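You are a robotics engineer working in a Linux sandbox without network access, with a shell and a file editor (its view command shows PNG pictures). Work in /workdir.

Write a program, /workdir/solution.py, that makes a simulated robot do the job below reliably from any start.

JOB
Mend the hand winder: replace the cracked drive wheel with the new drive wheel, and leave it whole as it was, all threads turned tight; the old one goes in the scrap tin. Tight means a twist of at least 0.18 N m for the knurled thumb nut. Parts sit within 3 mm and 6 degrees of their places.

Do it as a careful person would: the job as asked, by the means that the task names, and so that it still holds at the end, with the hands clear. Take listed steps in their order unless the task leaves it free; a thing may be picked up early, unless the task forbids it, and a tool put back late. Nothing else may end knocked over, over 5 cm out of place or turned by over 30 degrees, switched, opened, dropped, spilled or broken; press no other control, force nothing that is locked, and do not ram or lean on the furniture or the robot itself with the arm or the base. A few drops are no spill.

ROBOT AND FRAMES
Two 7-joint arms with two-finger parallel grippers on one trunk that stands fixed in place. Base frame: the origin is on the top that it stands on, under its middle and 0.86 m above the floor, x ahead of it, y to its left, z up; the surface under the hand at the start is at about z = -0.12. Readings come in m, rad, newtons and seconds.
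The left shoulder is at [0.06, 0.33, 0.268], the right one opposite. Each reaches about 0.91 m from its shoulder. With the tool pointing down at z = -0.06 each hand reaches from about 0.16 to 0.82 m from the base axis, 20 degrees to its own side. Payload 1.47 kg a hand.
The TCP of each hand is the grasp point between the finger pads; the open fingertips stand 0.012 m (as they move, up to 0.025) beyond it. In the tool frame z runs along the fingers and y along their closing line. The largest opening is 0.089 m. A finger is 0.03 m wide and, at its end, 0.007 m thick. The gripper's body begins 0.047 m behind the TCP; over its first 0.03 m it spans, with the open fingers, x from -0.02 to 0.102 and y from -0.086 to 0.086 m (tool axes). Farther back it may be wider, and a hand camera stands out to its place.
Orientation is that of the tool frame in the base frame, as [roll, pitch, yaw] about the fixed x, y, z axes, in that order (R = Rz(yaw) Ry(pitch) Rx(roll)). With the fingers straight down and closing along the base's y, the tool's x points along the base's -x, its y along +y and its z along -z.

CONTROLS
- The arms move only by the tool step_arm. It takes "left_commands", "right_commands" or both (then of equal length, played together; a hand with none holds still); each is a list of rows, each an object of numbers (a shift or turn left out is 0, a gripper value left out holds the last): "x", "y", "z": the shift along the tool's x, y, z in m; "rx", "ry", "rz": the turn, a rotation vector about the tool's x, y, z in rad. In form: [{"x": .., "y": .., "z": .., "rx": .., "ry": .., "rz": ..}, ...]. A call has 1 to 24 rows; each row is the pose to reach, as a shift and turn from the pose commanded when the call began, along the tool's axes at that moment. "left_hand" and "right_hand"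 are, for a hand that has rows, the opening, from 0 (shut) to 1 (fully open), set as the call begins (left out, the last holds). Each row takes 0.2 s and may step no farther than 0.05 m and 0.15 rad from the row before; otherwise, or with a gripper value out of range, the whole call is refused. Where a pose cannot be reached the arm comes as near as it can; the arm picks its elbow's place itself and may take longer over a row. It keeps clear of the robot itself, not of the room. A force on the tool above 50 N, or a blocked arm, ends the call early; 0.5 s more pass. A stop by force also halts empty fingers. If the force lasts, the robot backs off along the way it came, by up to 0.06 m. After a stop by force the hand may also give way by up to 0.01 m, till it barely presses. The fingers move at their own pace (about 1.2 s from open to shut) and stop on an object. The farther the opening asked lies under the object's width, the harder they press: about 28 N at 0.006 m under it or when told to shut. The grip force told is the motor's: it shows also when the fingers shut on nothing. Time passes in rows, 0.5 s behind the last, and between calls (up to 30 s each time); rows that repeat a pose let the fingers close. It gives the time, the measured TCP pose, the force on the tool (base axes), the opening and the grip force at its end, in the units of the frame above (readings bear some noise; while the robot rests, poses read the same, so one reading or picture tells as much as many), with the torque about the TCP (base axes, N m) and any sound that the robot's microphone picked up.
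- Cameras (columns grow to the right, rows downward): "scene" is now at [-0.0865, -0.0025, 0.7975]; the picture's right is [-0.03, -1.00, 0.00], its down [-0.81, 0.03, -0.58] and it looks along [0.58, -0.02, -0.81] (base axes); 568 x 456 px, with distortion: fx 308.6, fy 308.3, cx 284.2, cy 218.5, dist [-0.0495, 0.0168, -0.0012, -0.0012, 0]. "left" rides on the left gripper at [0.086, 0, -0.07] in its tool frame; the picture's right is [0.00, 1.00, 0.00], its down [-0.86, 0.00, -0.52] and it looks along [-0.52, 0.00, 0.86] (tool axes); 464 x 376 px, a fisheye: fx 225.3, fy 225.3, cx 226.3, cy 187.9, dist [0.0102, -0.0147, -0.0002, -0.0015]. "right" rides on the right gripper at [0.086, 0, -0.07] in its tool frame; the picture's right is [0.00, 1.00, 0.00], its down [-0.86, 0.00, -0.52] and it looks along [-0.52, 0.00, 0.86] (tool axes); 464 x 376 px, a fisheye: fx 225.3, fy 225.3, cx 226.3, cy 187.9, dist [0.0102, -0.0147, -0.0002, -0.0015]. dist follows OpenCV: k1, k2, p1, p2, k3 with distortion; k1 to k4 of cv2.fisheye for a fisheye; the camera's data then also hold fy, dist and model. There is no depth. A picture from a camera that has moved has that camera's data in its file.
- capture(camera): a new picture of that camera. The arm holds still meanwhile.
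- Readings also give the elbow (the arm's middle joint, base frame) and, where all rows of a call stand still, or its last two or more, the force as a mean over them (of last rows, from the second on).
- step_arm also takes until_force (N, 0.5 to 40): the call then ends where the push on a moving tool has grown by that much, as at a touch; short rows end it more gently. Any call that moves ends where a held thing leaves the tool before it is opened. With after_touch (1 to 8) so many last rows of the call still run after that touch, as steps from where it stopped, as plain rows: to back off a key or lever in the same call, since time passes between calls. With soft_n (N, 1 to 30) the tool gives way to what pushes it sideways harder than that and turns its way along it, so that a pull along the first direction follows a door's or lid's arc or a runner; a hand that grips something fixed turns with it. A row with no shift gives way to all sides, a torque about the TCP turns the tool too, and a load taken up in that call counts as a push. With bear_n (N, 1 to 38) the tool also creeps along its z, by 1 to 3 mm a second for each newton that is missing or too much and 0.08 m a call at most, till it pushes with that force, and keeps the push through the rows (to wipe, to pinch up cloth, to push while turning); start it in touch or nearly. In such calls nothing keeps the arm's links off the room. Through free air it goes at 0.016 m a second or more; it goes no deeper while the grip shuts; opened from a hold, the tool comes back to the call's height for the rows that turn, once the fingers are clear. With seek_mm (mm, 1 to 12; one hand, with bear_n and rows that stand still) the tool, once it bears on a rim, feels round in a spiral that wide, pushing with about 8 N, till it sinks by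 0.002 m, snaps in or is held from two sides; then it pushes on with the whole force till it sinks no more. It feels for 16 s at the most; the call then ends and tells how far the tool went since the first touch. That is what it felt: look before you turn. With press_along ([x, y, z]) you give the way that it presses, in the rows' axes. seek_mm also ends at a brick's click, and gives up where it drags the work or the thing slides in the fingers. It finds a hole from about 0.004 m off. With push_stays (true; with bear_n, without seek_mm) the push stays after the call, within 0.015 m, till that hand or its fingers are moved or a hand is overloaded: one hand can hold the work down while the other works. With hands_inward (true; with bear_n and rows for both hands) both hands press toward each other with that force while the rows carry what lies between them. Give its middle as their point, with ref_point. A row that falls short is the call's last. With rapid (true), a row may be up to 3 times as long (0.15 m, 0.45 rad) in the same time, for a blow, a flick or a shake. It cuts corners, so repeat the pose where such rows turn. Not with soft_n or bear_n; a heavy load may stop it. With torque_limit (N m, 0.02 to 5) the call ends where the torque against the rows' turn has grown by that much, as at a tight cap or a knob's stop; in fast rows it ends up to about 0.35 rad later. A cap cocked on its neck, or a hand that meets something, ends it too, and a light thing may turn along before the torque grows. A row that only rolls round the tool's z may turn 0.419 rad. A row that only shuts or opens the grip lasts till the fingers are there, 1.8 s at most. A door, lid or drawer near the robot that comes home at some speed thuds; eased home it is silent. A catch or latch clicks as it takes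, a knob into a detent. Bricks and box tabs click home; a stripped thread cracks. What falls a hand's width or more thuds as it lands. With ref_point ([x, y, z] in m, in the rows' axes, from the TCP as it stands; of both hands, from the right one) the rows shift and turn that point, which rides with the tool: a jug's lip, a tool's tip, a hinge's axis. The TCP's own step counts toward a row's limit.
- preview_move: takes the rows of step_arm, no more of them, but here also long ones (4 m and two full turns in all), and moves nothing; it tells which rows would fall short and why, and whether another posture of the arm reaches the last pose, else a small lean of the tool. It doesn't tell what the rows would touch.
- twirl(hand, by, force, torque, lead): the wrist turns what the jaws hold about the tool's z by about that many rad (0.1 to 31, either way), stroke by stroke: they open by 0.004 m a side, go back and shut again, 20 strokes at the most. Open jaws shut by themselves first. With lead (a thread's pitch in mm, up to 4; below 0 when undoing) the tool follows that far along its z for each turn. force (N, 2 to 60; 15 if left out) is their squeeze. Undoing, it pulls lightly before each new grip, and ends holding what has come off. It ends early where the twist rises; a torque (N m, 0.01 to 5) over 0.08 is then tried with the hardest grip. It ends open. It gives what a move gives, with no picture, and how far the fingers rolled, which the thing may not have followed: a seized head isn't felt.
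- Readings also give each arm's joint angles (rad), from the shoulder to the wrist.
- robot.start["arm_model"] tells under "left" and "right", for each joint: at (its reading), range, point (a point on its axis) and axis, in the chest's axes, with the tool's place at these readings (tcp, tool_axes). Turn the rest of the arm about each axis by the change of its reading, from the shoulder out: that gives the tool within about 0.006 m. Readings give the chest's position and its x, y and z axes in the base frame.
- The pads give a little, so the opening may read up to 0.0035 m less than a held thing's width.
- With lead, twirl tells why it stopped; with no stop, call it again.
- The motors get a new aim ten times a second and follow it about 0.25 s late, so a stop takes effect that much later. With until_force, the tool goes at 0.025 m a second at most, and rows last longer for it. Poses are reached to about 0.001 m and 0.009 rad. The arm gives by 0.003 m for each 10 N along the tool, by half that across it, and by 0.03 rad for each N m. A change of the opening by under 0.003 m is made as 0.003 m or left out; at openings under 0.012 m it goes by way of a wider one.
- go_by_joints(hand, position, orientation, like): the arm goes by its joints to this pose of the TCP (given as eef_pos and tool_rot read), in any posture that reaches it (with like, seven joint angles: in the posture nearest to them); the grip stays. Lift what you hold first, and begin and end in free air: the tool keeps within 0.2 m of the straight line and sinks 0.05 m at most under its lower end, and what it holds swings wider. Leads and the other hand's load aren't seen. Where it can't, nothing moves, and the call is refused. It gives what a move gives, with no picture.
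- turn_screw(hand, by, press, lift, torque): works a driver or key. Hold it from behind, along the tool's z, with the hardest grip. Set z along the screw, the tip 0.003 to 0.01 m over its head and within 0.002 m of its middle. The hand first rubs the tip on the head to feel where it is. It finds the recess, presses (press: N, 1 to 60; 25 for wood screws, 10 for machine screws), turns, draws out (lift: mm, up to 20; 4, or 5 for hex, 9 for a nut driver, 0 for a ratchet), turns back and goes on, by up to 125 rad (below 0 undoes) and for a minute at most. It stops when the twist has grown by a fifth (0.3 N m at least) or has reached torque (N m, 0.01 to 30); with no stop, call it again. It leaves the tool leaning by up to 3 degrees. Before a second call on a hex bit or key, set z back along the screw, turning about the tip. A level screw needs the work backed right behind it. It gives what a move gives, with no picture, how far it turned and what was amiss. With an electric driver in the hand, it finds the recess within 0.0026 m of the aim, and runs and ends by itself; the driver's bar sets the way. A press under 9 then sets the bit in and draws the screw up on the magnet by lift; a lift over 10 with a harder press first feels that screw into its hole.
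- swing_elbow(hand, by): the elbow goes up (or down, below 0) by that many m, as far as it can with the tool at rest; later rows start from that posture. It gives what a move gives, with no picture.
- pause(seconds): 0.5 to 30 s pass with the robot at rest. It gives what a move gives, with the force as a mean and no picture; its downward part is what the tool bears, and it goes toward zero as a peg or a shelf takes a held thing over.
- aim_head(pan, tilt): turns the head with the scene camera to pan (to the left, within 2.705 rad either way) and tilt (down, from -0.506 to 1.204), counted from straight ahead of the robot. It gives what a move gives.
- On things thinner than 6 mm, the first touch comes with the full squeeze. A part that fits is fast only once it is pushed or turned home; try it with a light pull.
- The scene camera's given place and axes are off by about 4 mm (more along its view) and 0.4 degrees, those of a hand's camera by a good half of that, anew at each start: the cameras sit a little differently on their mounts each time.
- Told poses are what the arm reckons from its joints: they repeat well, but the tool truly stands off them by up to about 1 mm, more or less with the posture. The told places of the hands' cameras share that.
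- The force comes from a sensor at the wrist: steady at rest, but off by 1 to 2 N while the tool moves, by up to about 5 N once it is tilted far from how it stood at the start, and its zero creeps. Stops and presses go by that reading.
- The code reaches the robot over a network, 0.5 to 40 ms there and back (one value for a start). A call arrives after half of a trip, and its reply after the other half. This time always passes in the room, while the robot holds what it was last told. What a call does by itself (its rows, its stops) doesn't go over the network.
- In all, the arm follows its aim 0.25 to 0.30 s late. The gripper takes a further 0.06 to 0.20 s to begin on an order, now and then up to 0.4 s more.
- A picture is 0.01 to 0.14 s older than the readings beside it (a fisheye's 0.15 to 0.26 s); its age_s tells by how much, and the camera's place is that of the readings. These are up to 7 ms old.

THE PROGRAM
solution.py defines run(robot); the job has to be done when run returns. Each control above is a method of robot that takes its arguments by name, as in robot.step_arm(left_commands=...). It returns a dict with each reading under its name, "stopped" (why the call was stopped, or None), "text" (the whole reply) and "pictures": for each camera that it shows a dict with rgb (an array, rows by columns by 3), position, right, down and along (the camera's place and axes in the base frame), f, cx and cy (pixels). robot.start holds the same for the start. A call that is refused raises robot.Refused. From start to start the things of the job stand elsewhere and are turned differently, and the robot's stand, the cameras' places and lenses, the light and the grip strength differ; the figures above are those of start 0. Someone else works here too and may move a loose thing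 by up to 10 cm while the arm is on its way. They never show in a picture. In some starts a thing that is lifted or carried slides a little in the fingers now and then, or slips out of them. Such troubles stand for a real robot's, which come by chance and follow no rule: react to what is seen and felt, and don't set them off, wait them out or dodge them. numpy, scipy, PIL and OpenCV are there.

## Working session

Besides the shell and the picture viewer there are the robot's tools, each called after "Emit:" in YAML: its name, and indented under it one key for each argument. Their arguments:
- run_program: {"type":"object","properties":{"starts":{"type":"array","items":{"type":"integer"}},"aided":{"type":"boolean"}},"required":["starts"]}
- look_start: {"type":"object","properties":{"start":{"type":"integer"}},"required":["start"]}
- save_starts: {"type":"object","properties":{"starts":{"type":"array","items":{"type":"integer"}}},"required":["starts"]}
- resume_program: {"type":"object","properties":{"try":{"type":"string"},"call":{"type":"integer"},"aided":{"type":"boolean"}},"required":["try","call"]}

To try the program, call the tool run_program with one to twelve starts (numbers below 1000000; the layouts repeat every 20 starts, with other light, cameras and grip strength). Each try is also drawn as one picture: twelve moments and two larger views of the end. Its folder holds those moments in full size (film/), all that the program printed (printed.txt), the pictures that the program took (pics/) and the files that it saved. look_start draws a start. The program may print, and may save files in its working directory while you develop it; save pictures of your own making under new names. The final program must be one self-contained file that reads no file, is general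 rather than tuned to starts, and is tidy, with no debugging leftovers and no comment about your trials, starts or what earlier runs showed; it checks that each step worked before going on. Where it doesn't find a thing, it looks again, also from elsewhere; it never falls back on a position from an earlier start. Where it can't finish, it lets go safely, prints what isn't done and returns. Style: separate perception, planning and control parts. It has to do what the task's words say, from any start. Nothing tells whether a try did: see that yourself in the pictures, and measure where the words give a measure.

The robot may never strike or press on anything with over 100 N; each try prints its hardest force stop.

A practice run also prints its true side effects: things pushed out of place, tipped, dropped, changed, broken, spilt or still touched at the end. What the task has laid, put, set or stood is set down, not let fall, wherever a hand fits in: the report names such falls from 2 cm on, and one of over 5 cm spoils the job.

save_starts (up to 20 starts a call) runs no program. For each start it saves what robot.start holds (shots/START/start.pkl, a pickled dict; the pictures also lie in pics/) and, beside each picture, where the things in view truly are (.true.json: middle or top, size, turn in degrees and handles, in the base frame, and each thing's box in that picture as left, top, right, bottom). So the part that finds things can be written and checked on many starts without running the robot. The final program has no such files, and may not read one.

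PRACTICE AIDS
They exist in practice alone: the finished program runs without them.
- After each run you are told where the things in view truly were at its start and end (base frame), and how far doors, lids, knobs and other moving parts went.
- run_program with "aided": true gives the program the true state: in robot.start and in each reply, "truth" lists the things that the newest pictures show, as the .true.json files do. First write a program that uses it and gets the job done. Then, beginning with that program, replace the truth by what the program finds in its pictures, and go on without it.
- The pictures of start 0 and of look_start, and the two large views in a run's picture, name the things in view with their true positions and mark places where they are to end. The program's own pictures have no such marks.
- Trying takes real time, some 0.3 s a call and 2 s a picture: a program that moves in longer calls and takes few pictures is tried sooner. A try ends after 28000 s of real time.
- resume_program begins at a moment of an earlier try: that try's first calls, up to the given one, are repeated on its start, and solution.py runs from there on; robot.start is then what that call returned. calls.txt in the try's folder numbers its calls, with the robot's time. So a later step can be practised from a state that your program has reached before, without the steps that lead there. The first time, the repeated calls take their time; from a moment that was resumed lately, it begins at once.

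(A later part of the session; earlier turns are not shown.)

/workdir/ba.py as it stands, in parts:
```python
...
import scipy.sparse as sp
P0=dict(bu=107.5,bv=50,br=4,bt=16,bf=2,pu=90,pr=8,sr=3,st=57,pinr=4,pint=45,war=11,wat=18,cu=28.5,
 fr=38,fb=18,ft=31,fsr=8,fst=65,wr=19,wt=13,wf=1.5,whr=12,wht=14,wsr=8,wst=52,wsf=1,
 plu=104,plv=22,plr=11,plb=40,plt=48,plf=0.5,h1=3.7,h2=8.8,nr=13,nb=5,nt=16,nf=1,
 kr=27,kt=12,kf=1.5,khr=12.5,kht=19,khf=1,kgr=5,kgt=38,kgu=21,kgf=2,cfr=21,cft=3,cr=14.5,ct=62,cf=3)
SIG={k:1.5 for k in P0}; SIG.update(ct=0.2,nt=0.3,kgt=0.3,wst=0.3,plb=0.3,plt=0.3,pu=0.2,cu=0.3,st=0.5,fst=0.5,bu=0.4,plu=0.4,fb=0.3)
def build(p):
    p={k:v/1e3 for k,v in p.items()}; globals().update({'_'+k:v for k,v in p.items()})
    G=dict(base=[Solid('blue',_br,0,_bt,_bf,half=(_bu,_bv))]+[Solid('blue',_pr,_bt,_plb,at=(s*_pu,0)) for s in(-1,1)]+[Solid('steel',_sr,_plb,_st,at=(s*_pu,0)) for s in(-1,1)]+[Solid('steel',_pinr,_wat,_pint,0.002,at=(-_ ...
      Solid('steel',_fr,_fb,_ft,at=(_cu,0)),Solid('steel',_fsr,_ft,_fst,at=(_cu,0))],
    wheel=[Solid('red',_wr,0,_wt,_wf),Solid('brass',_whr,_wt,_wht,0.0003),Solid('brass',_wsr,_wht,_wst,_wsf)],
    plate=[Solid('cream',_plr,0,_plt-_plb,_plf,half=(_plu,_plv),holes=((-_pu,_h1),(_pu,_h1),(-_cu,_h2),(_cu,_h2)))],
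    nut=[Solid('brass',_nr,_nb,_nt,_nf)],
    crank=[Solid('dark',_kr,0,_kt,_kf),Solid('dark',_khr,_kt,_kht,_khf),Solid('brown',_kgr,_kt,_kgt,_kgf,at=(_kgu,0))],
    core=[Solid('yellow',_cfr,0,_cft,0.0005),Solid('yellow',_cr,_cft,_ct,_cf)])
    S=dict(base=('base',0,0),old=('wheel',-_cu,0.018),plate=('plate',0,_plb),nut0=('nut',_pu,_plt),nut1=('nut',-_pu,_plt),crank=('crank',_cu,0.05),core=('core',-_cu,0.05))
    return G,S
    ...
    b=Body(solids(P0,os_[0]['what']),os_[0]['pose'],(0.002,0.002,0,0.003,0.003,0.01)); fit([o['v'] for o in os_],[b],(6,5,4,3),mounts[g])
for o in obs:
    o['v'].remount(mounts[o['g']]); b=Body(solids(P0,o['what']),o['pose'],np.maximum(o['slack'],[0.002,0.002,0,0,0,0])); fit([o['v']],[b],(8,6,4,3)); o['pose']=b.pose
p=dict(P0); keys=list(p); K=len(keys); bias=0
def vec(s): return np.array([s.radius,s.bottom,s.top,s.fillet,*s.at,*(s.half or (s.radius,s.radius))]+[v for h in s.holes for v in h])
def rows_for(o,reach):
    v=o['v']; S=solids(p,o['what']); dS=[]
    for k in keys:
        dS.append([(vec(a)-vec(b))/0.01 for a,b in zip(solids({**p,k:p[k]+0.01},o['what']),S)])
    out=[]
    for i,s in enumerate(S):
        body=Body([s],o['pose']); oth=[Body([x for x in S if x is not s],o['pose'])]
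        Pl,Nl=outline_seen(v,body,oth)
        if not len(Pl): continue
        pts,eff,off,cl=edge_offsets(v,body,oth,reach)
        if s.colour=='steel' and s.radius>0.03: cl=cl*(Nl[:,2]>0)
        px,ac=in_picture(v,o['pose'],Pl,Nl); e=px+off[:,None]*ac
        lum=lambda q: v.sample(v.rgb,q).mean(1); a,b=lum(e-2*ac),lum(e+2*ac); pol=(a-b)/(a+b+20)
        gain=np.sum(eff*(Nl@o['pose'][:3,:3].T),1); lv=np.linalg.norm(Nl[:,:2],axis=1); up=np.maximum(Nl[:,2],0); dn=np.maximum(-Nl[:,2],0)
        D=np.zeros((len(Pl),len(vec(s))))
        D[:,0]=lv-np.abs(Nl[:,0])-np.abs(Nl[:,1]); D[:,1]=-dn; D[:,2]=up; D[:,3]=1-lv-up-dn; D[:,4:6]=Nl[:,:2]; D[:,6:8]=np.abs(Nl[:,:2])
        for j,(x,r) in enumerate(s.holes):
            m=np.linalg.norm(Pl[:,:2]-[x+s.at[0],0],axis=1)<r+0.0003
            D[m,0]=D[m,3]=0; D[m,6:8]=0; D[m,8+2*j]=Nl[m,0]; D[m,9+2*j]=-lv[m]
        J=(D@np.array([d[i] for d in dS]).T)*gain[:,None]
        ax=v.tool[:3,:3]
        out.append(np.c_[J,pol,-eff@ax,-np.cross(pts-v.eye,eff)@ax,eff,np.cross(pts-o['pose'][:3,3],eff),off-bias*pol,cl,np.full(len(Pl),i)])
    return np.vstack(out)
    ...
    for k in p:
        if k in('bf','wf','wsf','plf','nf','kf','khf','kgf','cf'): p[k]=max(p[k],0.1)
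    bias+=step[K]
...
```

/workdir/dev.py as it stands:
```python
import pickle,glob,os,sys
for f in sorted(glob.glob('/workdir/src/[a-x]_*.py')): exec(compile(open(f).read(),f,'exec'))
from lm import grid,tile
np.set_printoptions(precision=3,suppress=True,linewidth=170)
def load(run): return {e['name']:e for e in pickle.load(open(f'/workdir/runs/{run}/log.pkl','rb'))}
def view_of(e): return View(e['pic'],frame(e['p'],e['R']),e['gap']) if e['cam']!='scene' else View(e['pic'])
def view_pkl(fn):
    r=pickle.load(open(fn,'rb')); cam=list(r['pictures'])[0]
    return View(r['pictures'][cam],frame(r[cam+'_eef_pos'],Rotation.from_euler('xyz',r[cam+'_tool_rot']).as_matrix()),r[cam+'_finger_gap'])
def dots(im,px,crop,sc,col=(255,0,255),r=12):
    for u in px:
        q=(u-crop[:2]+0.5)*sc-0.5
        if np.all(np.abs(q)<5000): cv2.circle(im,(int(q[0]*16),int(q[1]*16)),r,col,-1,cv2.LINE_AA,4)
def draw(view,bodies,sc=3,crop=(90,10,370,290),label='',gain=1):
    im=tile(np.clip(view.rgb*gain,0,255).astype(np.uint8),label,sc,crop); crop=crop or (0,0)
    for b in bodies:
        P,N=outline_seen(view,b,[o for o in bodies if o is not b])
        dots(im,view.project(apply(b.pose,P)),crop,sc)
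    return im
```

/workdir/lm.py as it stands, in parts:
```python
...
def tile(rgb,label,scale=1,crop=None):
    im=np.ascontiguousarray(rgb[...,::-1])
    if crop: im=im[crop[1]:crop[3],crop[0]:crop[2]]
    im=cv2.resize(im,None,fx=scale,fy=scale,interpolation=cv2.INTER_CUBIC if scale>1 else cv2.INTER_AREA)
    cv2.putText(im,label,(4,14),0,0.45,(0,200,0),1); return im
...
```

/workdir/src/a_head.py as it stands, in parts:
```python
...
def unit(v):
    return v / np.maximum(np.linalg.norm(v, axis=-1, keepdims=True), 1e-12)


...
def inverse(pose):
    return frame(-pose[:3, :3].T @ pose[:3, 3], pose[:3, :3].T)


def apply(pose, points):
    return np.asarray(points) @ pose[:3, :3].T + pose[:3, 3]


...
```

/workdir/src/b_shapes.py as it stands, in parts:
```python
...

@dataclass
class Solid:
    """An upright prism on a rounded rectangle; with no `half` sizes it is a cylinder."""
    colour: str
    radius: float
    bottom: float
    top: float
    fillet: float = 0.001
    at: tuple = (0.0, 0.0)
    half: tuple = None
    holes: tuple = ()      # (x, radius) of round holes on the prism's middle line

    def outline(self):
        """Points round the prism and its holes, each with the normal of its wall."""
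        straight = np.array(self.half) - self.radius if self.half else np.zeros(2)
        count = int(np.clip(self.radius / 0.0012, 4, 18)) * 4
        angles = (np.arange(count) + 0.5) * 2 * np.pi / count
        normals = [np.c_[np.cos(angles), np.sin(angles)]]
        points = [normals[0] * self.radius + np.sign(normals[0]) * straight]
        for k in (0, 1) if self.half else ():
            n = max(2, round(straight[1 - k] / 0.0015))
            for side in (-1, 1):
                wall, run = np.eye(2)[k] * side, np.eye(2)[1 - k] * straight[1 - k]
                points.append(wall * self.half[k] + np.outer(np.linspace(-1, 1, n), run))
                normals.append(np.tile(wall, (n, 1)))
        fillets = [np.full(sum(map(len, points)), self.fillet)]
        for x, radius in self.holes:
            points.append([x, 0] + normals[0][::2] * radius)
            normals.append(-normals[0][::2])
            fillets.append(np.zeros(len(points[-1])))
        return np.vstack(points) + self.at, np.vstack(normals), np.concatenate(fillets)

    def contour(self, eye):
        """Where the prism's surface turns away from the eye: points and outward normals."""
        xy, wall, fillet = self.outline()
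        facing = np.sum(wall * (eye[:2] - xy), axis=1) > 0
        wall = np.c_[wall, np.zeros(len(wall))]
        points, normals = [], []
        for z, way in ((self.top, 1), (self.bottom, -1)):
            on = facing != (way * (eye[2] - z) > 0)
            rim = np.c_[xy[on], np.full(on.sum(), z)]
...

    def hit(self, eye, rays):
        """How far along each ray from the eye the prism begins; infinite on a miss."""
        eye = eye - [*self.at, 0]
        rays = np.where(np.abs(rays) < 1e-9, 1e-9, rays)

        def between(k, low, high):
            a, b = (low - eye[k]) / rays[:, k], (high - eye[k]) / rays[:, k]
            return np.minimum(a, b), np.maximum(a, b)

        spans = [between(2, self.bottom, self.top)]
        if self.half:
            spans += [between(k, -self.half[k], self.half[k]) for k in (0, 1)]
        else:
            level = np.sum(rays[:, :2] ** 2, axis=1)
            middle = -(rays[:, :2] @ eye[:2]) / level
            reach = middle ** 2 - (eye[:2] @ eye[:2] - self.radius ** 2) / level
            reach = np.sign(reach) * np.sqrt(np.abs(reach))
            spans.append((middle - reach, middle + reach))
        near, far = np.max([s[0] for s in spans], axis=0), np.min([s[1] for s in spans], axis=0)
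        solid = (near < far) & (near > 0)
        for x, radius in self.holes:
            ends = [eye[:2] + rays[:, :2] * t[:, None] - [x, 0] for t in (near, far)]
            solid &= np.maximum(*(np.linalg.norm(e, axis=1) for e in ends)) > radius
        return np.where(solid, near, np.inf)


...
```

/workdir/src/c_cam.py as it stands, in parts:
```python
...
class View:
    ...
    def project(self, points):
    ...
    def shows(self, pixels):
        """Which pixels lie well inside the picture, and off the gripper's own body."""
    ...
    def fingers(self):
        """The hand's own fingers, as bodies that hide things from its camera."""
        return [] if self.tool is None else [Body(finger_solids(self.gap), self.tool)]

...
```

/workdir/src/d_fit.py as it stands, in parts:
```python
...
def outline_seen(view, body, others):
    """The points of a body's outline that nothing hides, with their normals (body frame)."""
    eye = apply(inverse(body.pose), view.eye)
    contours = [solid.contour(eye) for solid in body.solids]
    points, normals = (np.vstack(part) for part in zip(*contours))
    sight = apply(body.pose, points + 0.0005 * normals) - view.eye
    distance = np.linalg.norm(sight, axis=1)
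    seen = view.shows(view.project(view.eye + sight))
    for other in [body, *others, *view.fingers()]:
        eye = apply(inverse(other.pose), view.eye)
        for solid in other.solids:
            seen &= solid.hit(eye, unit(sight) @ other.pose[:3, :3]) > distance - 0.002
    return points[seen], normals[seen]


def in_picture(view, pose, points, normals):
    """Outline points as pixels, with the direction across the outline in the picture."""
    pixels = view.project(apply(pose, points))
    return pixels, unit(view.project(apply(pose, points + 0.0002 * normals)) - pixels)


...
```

View /workdir/v/a.png

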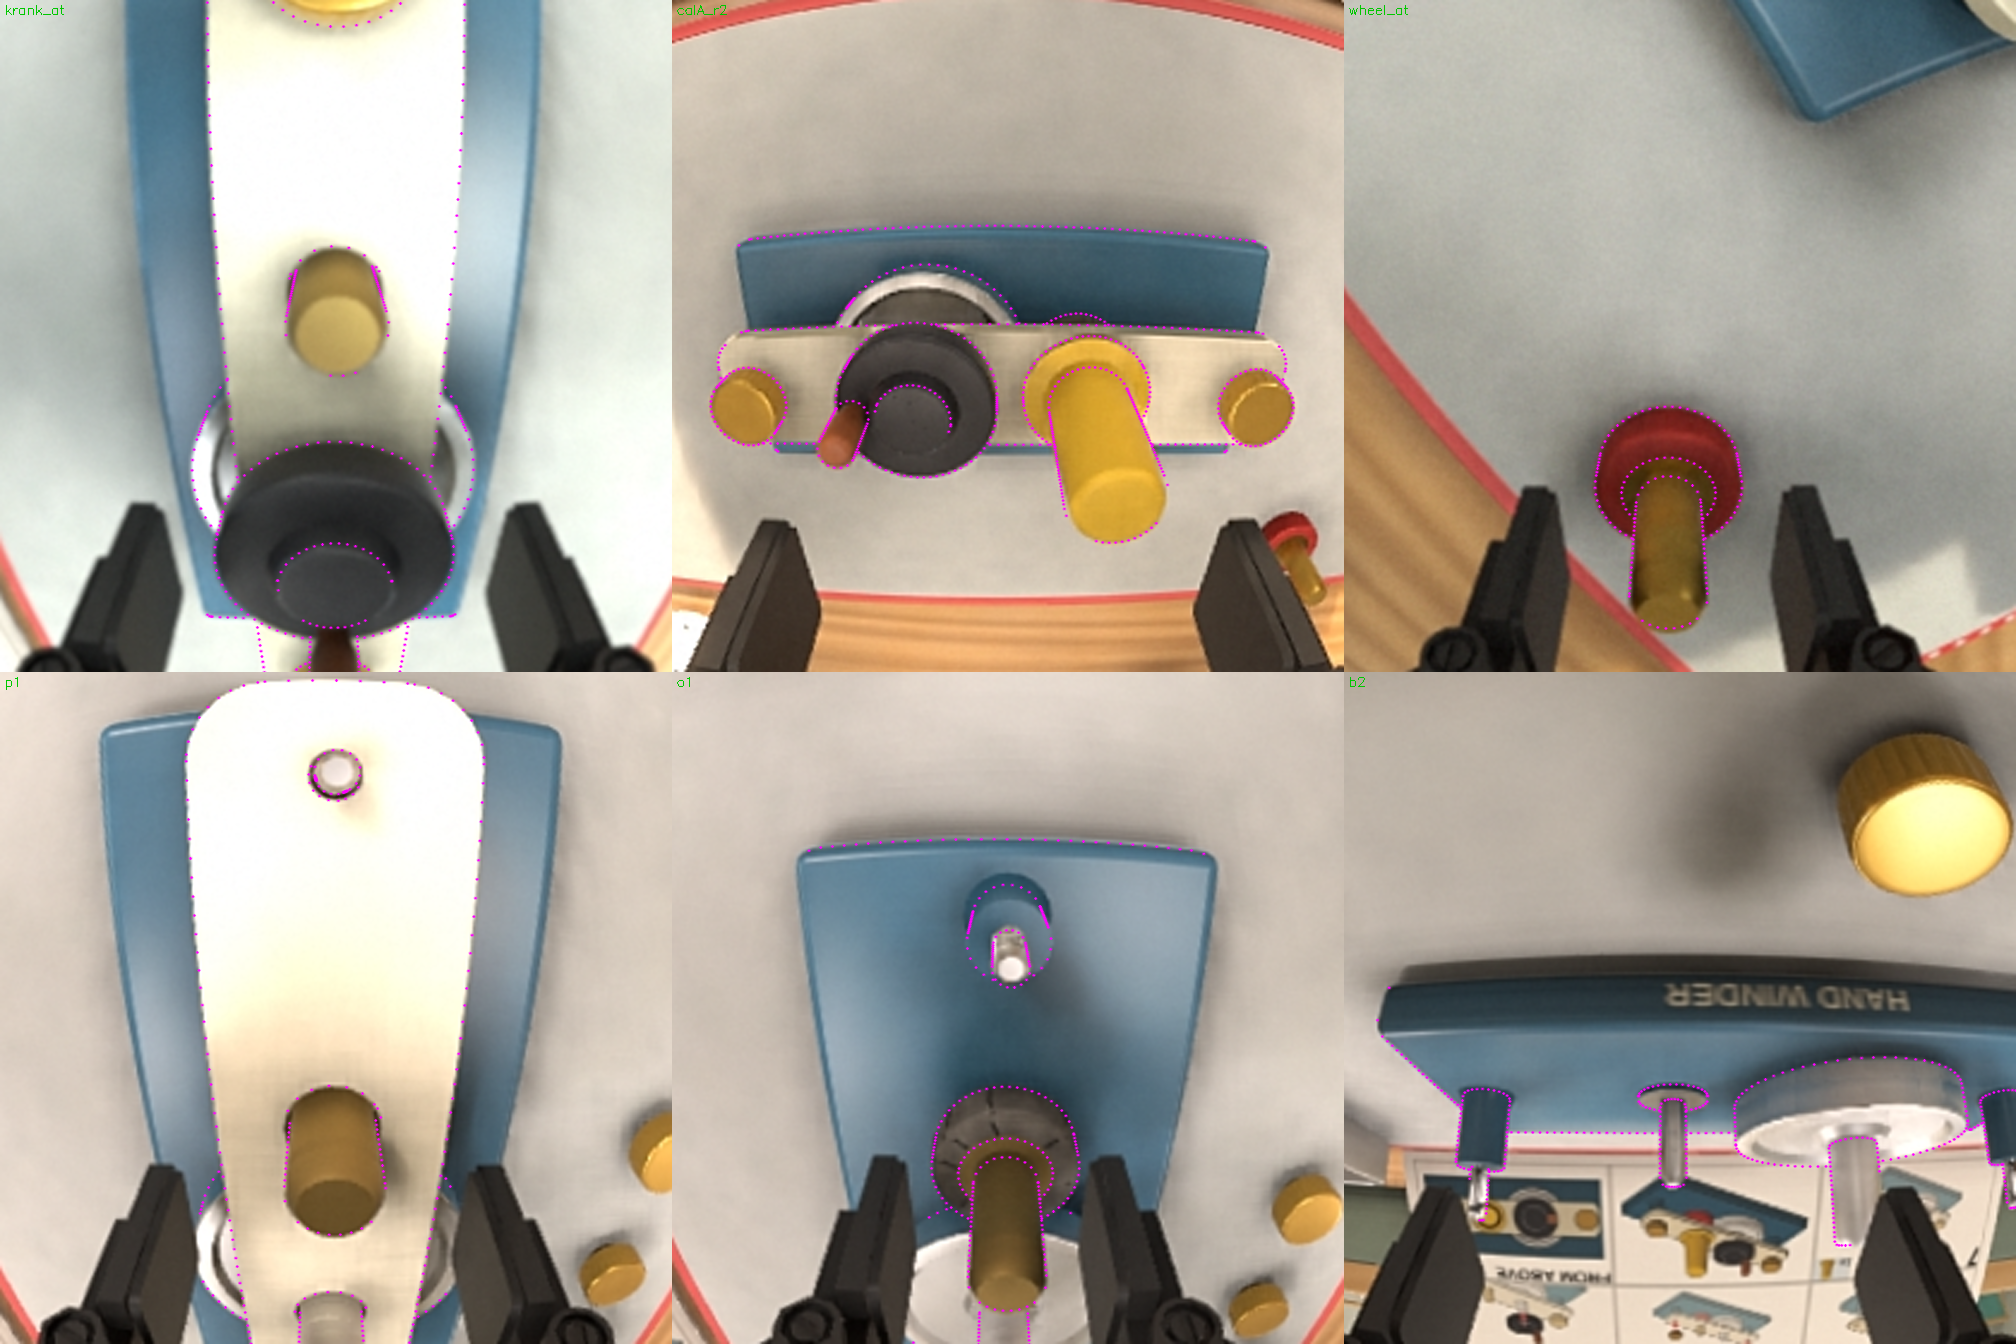

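```bash
cd /workdir; python3 - <<'E'
s=open('src/d_fit.py').read()
old=s[s.index('    eye = apply(inverse(body.pose), view.eye)\n    contours'):s.index('def in_picture')]
new='''    eye = apply(inverse(body.pose), view.eye)
    contours = [solid.contour(eye) for solid in body.solids]
    points, normals = (np.vstack(part) for part in zip(*contours))
    owner = np.repeat(np.arange(len(contours)), [len(c[0]) for c in contours])
    sight = apply(body.pose, points + 0.0005 * normals) - view.eye
    distance = np.linalg.norm(sight, axis=1)
    seen = view.shows(view.project(view.eye + sight))
    for other in [body, *others, *view.fingers()]:
        eye, rays = apply(inverse(other.pose), view.eye), unit(sight) @ other.pose[:3, :3]
        for k, solid in enumerate(other.solids):
            own = (owner == k) & (other is body and not solid.holes)
            seen &= own | (solid.hit(eye, rays) > distance - 0.002)
    return points[seen], normals[seen]


'''
open('src/d_fit.py','w').write(s.replace(old,new))
s=open('ba.py').read()
s=s.replace("Solid('yellow',_cr,_cft,_ct,_cf)])","Solid('yellow',_cr0,_cft,0.022,0),Solid('yellow',_cr1,0.022,0.042,0),Solid('yellow',_cr,0.042,_ct,_cf)])").replace("cr=14.5,","cr0=14.2,cr1=13.8,cr=13.4,")
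s=s.replace("        if s.colour=='steel' and","        if s.colour=='yellow' and s.radius<0.02: cl=cl*((np.abs(Nl[:,2])<1e-6)|((Nl[:,2]>0)&(s.fillet>0)))\n        if s.colour=='steel' and")
s=s.replace("for o in obs:\n    if o['g'] in","for o in []:\n    if o['g'] in")
s=s.replace("bu=107.5,bv=50,br=4,bt=16,bf=2","bu=107.5,bv=50,br=3,bt=16,bf=2").replace("ft=31","ft=32").replace("wt=13,wf=1.5,whr=12,wht=14","wt=14,wf=1.5,whr=12,wht=14.5").replace("plu=104,","plu=104.5,").replace("h1=3.7,h2=8.8","h1=4,h2=9").replace("nb=5","nb=4").replace("kt=12","kt=13").replace("kht=19","kht=20").replace("kgr=5,","kgr=5.6,").replace("cfr=21,","cfr=22,")
open('ba.py','w').write(s)
E
python3 ba.py
```

```text
4 mad 0.2531791647407937 bias 0.23558794532131852
3 mad 0.23318039653142153 bias 0.3143166189498853
3 mad 0.23253711043419878 bias 0.35888922399054685
2 mad 0.2249597808832978 bias 0.42152845978758513
2 mad 0.22362522744539504 bias 0.437503100922228
2 mad 0.22298049866595143 bias 0.4325231183038869
bu=107.45±0.11 bv=49.93±0.06 br=4.27±0.19 bt=16.03±0.21 bf=4.04±0.30 pu=90.15±0.09 pr=7.91±0.08 sr=2.96±0.07 st=56.77±0.34 pinr=4.01±0.15 pint=44.98±0.55 war=10.87±0.20 wat=18.02±0.42 cu=28.82±0.04 fr=37.83±0.07 fb=18.00±0.30 ft=32.20±0.18 fsr=7.80±0.04 fst=64.26±0.23 wr=19.02±0.09 wt=14.13±0.30 wf=2.19±0.44 whr=12.01±0.12 wht=14.29±0.58 wsr=8.12±0.04 wst=51.86±0.27 wsf=3.92±0.44 plu=104.94±0.12 plv=21.95±0.04 plr=11.78±0.19 plb=39.97±0.14 plt=48.07±0.14 plf=0.27±0.21 h1=4.14±0.18 h2=9.13±0.05 nr=13.21±0.03 nb=4.00±0.29 nt=16.06±0.22 nf=2.06±0.36 kr=26.80±0.05 kt=13.06±0.20 kf=1.89±0.23 khr=12.37±0.10 kht=22.34±0.23 khf=5.75±0.42 kgr=5.72±0.04 kgt=37.98±0.26 kgu=20.62±0.09 kgf=2.68±0.46 cfr=21.94±0.04 cft=3.27±0.18 cr0=14.61±0.07 cr1=13.92±0.05 cr=12.86±0.04 ct=62.08±0.17 cf=3.66±0.34
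012_start0A [ 1.498 -1.41  -1.121 -0.015 -1.623 -2.69 ] [-0.853 -0.266 -0.102  1.693  0.21  -1.195]
012_start0B [ 0.476  1.128 -2.527  1.96   0.351 -5.23 ] [-0.059  0.025 -0.235  1.569  0.194 -2.738]
012_start13A [-1.708  0.201  3.88  -0.235 -3.517  0.406] [-0.197 -1.416  0.346 -4.29  -0.681 -0.265]
012_start13B [ 0.378 -1.178 -0.255 -1.937  1.522 -0.913] [-0.786  0.886 -0.022 -1.027  0.212 -0.753]
012_start3A [-1.841  1.013  1.671 -5.828 -1.05  -1.162] [-0.689  0.925  0.155  0.287  1.791 -0.505]
012_start3B [ 0.238 -1.152  0.894 -3.708 -2.352 -3.154] [-0.868  0.746  0.079  0.897  1.094 -2.025]
012_start6A [ 0.18  -2.267  0.949 -2.297 -1.404 -2.645] [-0.013  0.384  0.084 -1.166 -1.377 -1.443]
012_start6B [ 0.762 -0.116 -1.75  -4.574 -0.445  1.395] [-0.702 -0.801 -0.157 -0.57   0.399  0.755]
s2 [ 0.157  0.078 -1.187 -3.644 -4.744 -3.065] [-0.181  0.33   0.149 -0.42   1.965 -0.801]
```

View /workdir/v/a.png

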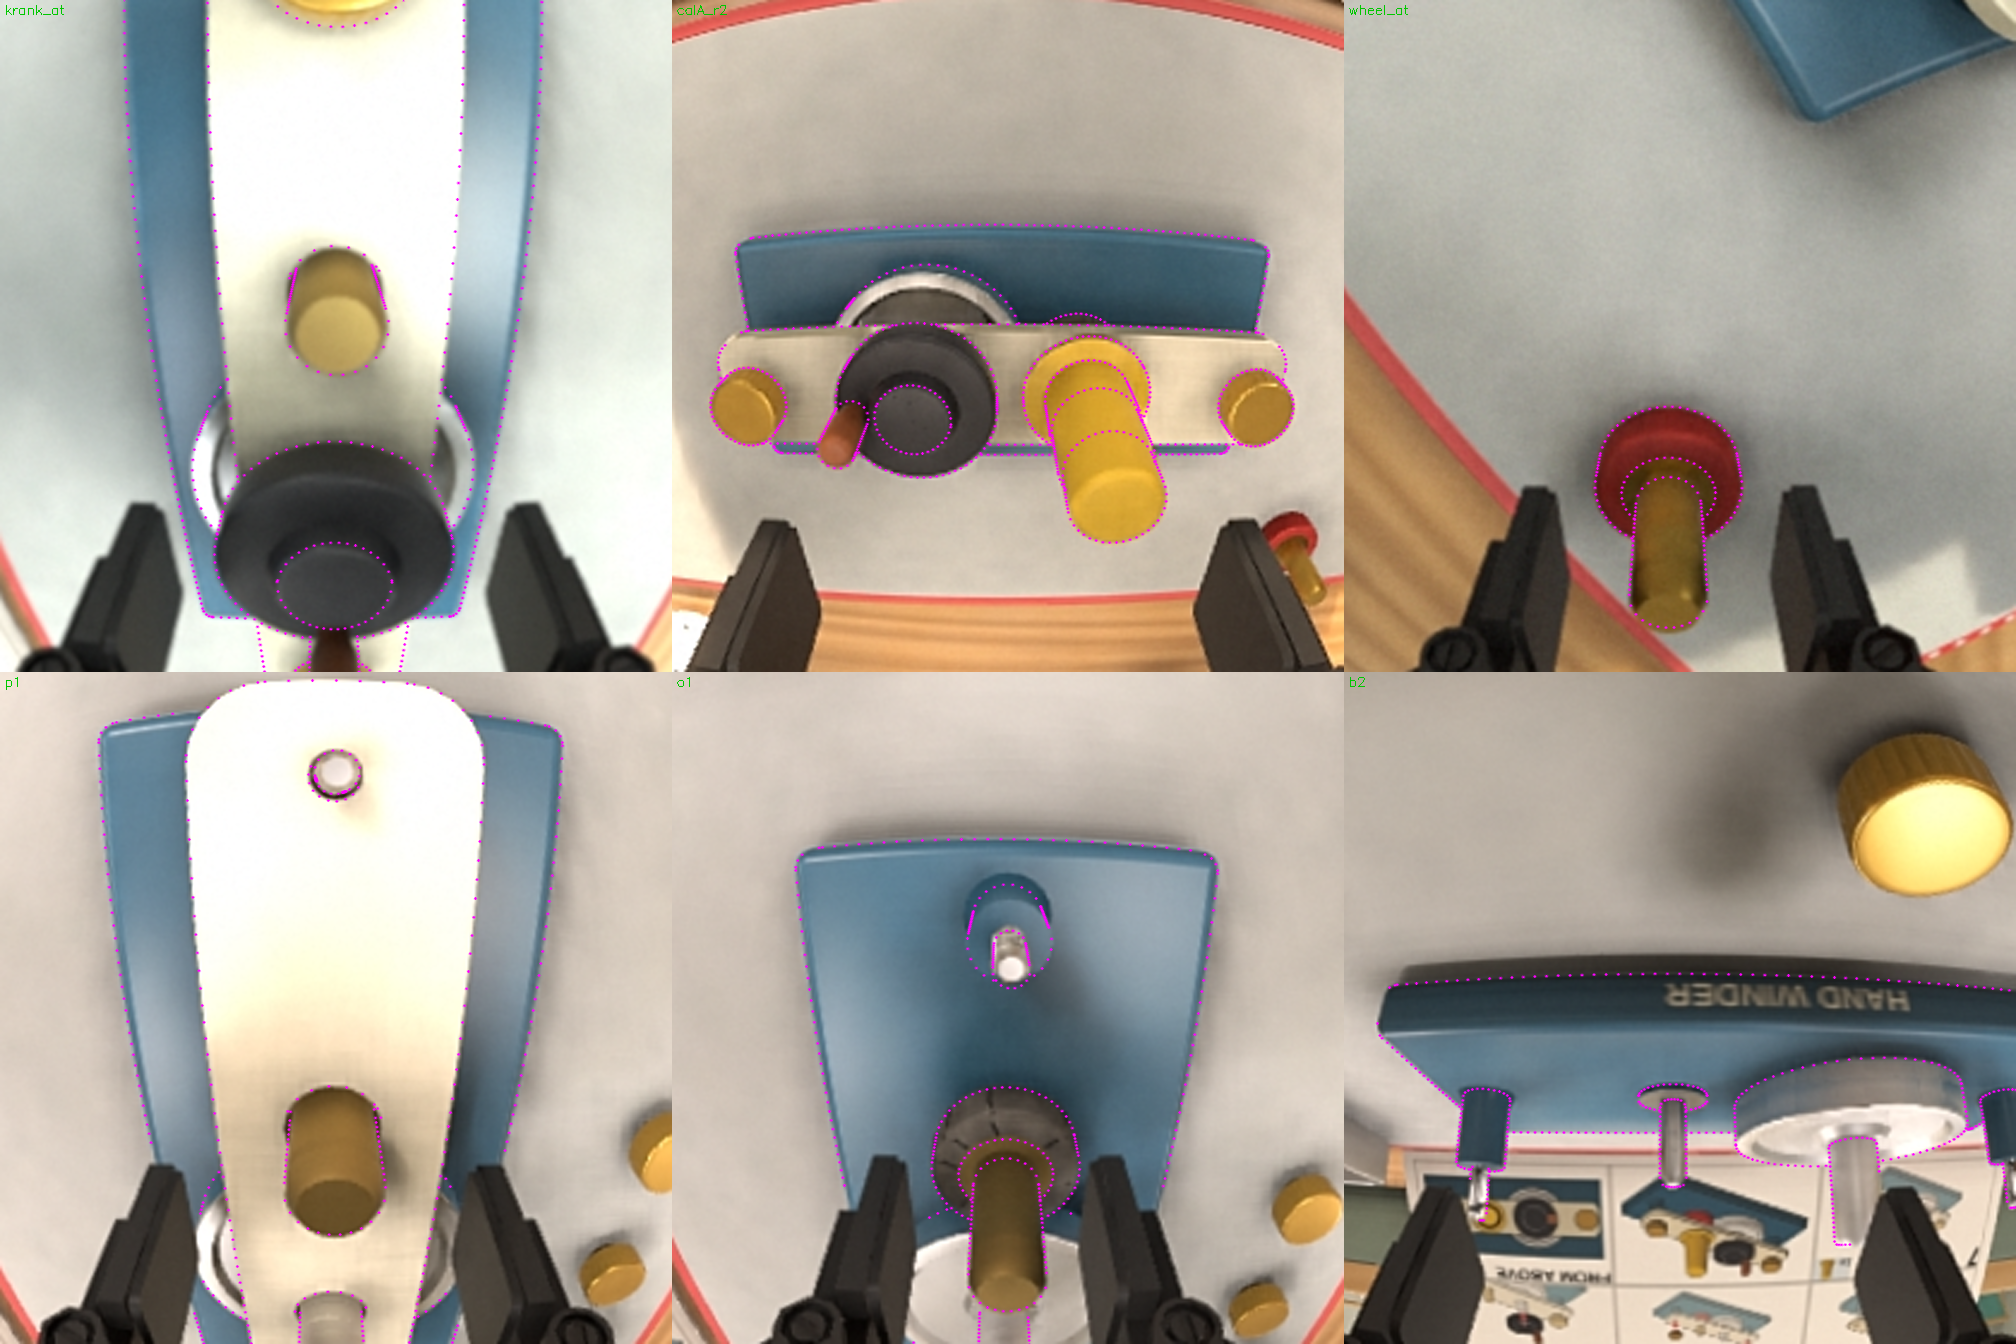

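```bash
cd /workdir; python3 - <<'E'
s=open('src/b_shapes.py').read()
a=s.index('@dataclass\nclass Solid'); b=s.index('    def hit(')
new='''@dataclass
class Solid:
    """An upright prism on a rounded rectangle; with no `half` sizes it is a cylinder."""
    colour: str
    radius: float
    bottom: float
    top: float
    fillets: tuple = (0.0, 0.001)   # radii of its lower and upper edge
    at: tuple = (0.0, 0.0)
    half: tuple = None
    holes: tuple = ()               # (x, radius) of round holes on the prism's middle line
    taper: float = 0.0              # how much smaller the radius is at the top

    def outline(self):
        """Points round the prism and its holes, each with the normal of its wall."""
        straight = np.array(self.half) - self.radius if self.half else np.zeros(2)
        count = int(np.clip(self.radius / 0.0012, 4, 18)) * 4
        angles = (np.arange(count) + 0.5) * 2 * np.pi / count
        normals = [np.c_[np.cos(angles), np.sin(angles)]]
        points = [normals[0] * self.radius + np.sign(normals[0]) * straight]
        for k in (0, 1) if self.half else ():
            n = max(2, round(straight[1 - k] / 0.0015))
            for side in (-1, 1):
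                wall, run = np.eye(2)[k] * side, np.eye(2)[1 - k] * straight[1 - k]
                points.append(wall * self.half[k] + np.outer(np.linspace(-1, 1, n), run))
                normals.append(np.tile(wall, (n, 1)))
        for x, radius in self.holes:
            points.append([x, 0] + normals[0] * radius)
            normals.append(-normals[0])
        return np.vstack(points) + self.at, np.vstack(normals)

    def contour(self, eye):
        """Where the prism's surface turns away from the eye: points and outward normals."""
        xy, wall = self.outline()
        facing = np.sum(wall * (eye[:2] - xy), axis=1) > 0
        wall = np.c_[wall, np.zeros(len(wall))]
        points, normals = [], []
        for z, way, fillet, inset in ((self.bottom, -1, self.fillets[0], 0),
                                      (self.top, 1, self.fillets[1], self.taper)):
            on = facing != (way * (eye[2] - z) > 0)
            rim = np.c_[xy[on], np.full(on.sum(), z)] - inset * wall[on]
            between = wall[on] + way * UP
            out = unit(np.cross(np.cross(UP, wall[on]), rim - eye))
            out *= np.sign(np.sum(out * between, axis=1, keepdims=True))
            points.append(rim + fillet * (out - between))
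            normals.append(out)
        to_eye = eye[:2] - self.at
        if not self.half and np.linalg.norm(to_eye) > 1.1 * self.radius:
            zs = np.arange(self.bottom + self.fillets[0], self.top - self.fillets[1], 0.0015)
            radii = np.interp(zs, [self.bottom, self.top], [self.radius, self.radius - self.taper])
            for side in (-1, 1):
                a = np.arctan2(*to_eye[::-1]) + side * np.arccos(self.radius / np.linalg.norm(to_eye))
                out = np.array([np.cos(a), np.sin(a), 0])
                points.append([*self.at, 0] + np.outer(radii, out) + np.outer(zs, UP))
                normals.append(np.tile(out, (len(zs), 1)))
        return np.vstack(points), np.vstack(normals)

'''
open('src/b_shapes.py','w').write(s[:a]+new+s[b:])
s=open('ba.py').read()
a=s.index('P0=dict'); b=s.index('SIG=')
s=s[:a]+'''P0=dict(bu=107.5,bv=50,br=4,bt=16,bf=2,bf0=4,pu=90,pr=8,sr=3,st=57,pinr=4,pint=45,war=11,wat=18,cu=28.75,
 fr=38,fb=18,ft=32,fsr=8,fst=65,fsf=2,wr=19,wt=14,wf=1.5,wf0=1.5,whr=12,wht=14.5,wsr=8,wst=52,wsf=3,
 plu=105,plv=22,plr=12,plb=40,plt=48,plf=0.5,plf0=0.5,h1=4,h2=9,nr=13,nb=4,nt=16,nf=1.5,nf0=1.5,
 kr=27,kt=13,kf=1.5,kf0=1.5,khr=12.5,kht=21,khf=2,kgr=5.6,kgt=38,kgu=20.6,kgf=2.5,cfr=22,cft=3,cr=15,ctp=2.5,ct=62,cf=3)
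'''+s[b:]
a=s.index('    G=dict(base'); b=s.index("    S=dict(base")
s=s[:a]+'''    G=dict(base=[Solid('blue',_br,0,_bt,(_bf0,_bf),half=(_bu,_bv))]+[Solid('blue',_pr,_bt,_plb,at=(s*_pu,0)) for s in(-1,1)]+[Solid('steel',_sr,_plb,_st,at=(s*_pu,0)) for s in(-1,1)]+[Solid('steel',_pinr,_wat,_pint,(0,0.002),at=(-_cu,0)),Solid('steel',_war,_bt,_wat,(0,0),at=(-_cu,0)),
      Solid('steel',_fr,_fb,_ft,at=(_cu,0)),Solid('steel',_fsr,_ft,_fst,(0,_fsf),at=(_cu,0))],
    wheel=[Solid('red',_wr,0,_wt,(_wf0,_wf)),Solid('brass',_whr,_wt,_wht,(0,0)),Solid('brass',_wsr,_wht,_wst,(0,_wsf))],
    plate=[Solid('cream',_plr,0,_plt-_plb,(_plf0,_plf),half=(_plu,_plv),holes=((-_pu,_h1),(_pu,_h1),(-_cu,_h2),(_cu,_h2)))],
    nut=[Solid('brass',_nr,_nb,_nt,(_nf0,_nf))],
    crank=[Solid('dark',_kr,0,_kt,(_kf0,_kf)),Solid('dark',_khr,_kt,_kht,(0,_khf)),Solid('brown',_kgr,_kt,_kgt,(0,_kgf),at=(_kgu,0))],
    core=[Solid('yellow',_cfr,0,_cft,(0.0005,0.0005)),Solid('yellow',_cr,_cft,_ct,(0,_cf),taper=_ctp)])
'''+s[b:]
s=s.replace("s.top,s.fillet,*s.at,*(s.half or (s.radius,s.radius))]","s.top,s.fillets[1],*s.at,*(s.half or (s.radius,s.radius)),s.fillets[0],s.taper]")
s=s.replace("D[:,3]=1-lv-up-dn;","D[:,3]=(1-lv-up)*(up>0); D[:,8]=(1-lv-dn)*(dn>0); D[:,9]=-lv*(Pl[:,2]-s.bottom)/(s.top-s.bottom);").replace("D[m,0]=D[m,3]=0;","D[m,0]=0;").replace("8+2*j","10+2*j").replace("9+2*j","11+2*j").replace("r+0.0003","r+0.001")
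s=s.replace("        if s.colour=='yellow' and s.radius<0.02: cl=cl*((np.abs(Nl[:,2])<1e-6)|((Nl[:,2]>0)&(s.fillet>0)))\n","")
s=s.replace("if k in('bf',","if k in('bf0','wf0','plf0','nf0','kf0','fsf','bf',")
open('ba.py','w').write(s)
E
python3 ba.py
```

```text
4 mad 0.24040088638389245 bias 0.2341879504717293
3 mad 0.2295003313427501 bias 0.35919510063269844
3 mad 0.22866020336878343 bias 0.387659328529791
2 mad 0.2212091604311206 bias 0.4517643316621432
2 mad 0.22074366640097415 bias 0.4573126468539644
2 mad 0.220215434744644 bias 0.451981555596224
bu=107.46±0.11 bv=49.84±0.06 br=4.25±0.19 bt=15.28±0.24 bf=2.62±0.38 bf0=5.13±0.37 pu=90.16±0.09 pr=7.89±0.08 sr=2.94±0.07 st=56.75±0.33 pinr=3.99±0.14 pint=44.96±0.55 war=10.67±0.20 wat=18.17±0.36 cu=28.83±0.04 fr=37.84±0.07 fb=18.00±0.30 ft=32.23±0.19 fsr=7.83±0.05 fst=65.00±0.39 fsf=3.20±0.65 wr=19.02±0.09 wt=14.18±0.33 wf=2.09±0.64 wf0=2.24±0.49 whr=11.95±0.12 wht=14.51±0.48 wsr=8.12±0.04 wst=51.98±0.28 wsf=4.08±0.45 plu=104.99±0.12 plv=21.94±0.04 plr=11.86±0.19 plb=40.15±0.16 plt=48.20±0.17 plf=0.23±0.29 plf0=0.13±0.29 h1=4.10±0.13 h2=9.13±0.04 nr=13.22±0.03 nb=3.88±0.54 nt=16.04±0.24 nf=2.08±0.41 nf0=2.17±0.74 kr=26.85±0.05 kt=15.07±0.29 kf=4.94±0.43 kf0=1.93±0.28 khr=11.93±0.07 kht=19.83±0.49 khf=0.52±0.85 kgr=5.73±0.04 kgt=37.98±0.26 kgu=20.65±0.09 kgf=2.59±0.51 cfr=21.86±0.05 cft=3.89±0.21 cr=15.19±0.06 ctp=2.61±0.08 ct=62.05±0.17 cf=2.85±0.35
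012_start0A [ 1.626 -1.383 -1.165  0.124 -2.126 -2.746] [-0.855 -0.26  -0.107  1.488  0.341 -1.191]
012_start0B [ 0.545  1.13  -2.652  2.017  0.266 -5.287] [-0.061  0.022 -0.246  1.688  0.127 -2.766]
012_start13A [-1.616  0.233  3.807 -0.012 -3.831  0.396] [-0.176 -1.46   0.34  -4.306 -0.823 -0.257]
012_start13B [ 0.481 -1.16  -0.307 -1.81   1.109 -0.945] [-0.764  0.899 -0.027 -1.12   0.051 -0.771]
012_start3A [-1.751  1.029  1.597 -5.818 -1.378 -1.157] [-0.673  0.949  0.149  0.029  1.787 -0.509]
012_start3B [ 0.343 -1.148  0.836 -3.754 -2.778 -3.094] [-0.867  0.734  0.074  1.144  1.244 -1.99 ]
012_start6A [ 0.22  -2.26   0.829 -2.285 -1.328 -2.651] [-0.012  0.366  0.074 -1.103 -1.494 -1.439]
012_start6B [ 0.816 -0.113 -1.83  -4.52  -0.631  1.384] [-0.694 -0.775 -0.164 -0.748  0.379  0.753]
s2 [ 0.064  0.153 -1.337 -3.258 -3.493 -2.924] [-0.271  0.309  0.106 -0.781  1.614 -0.877]
```

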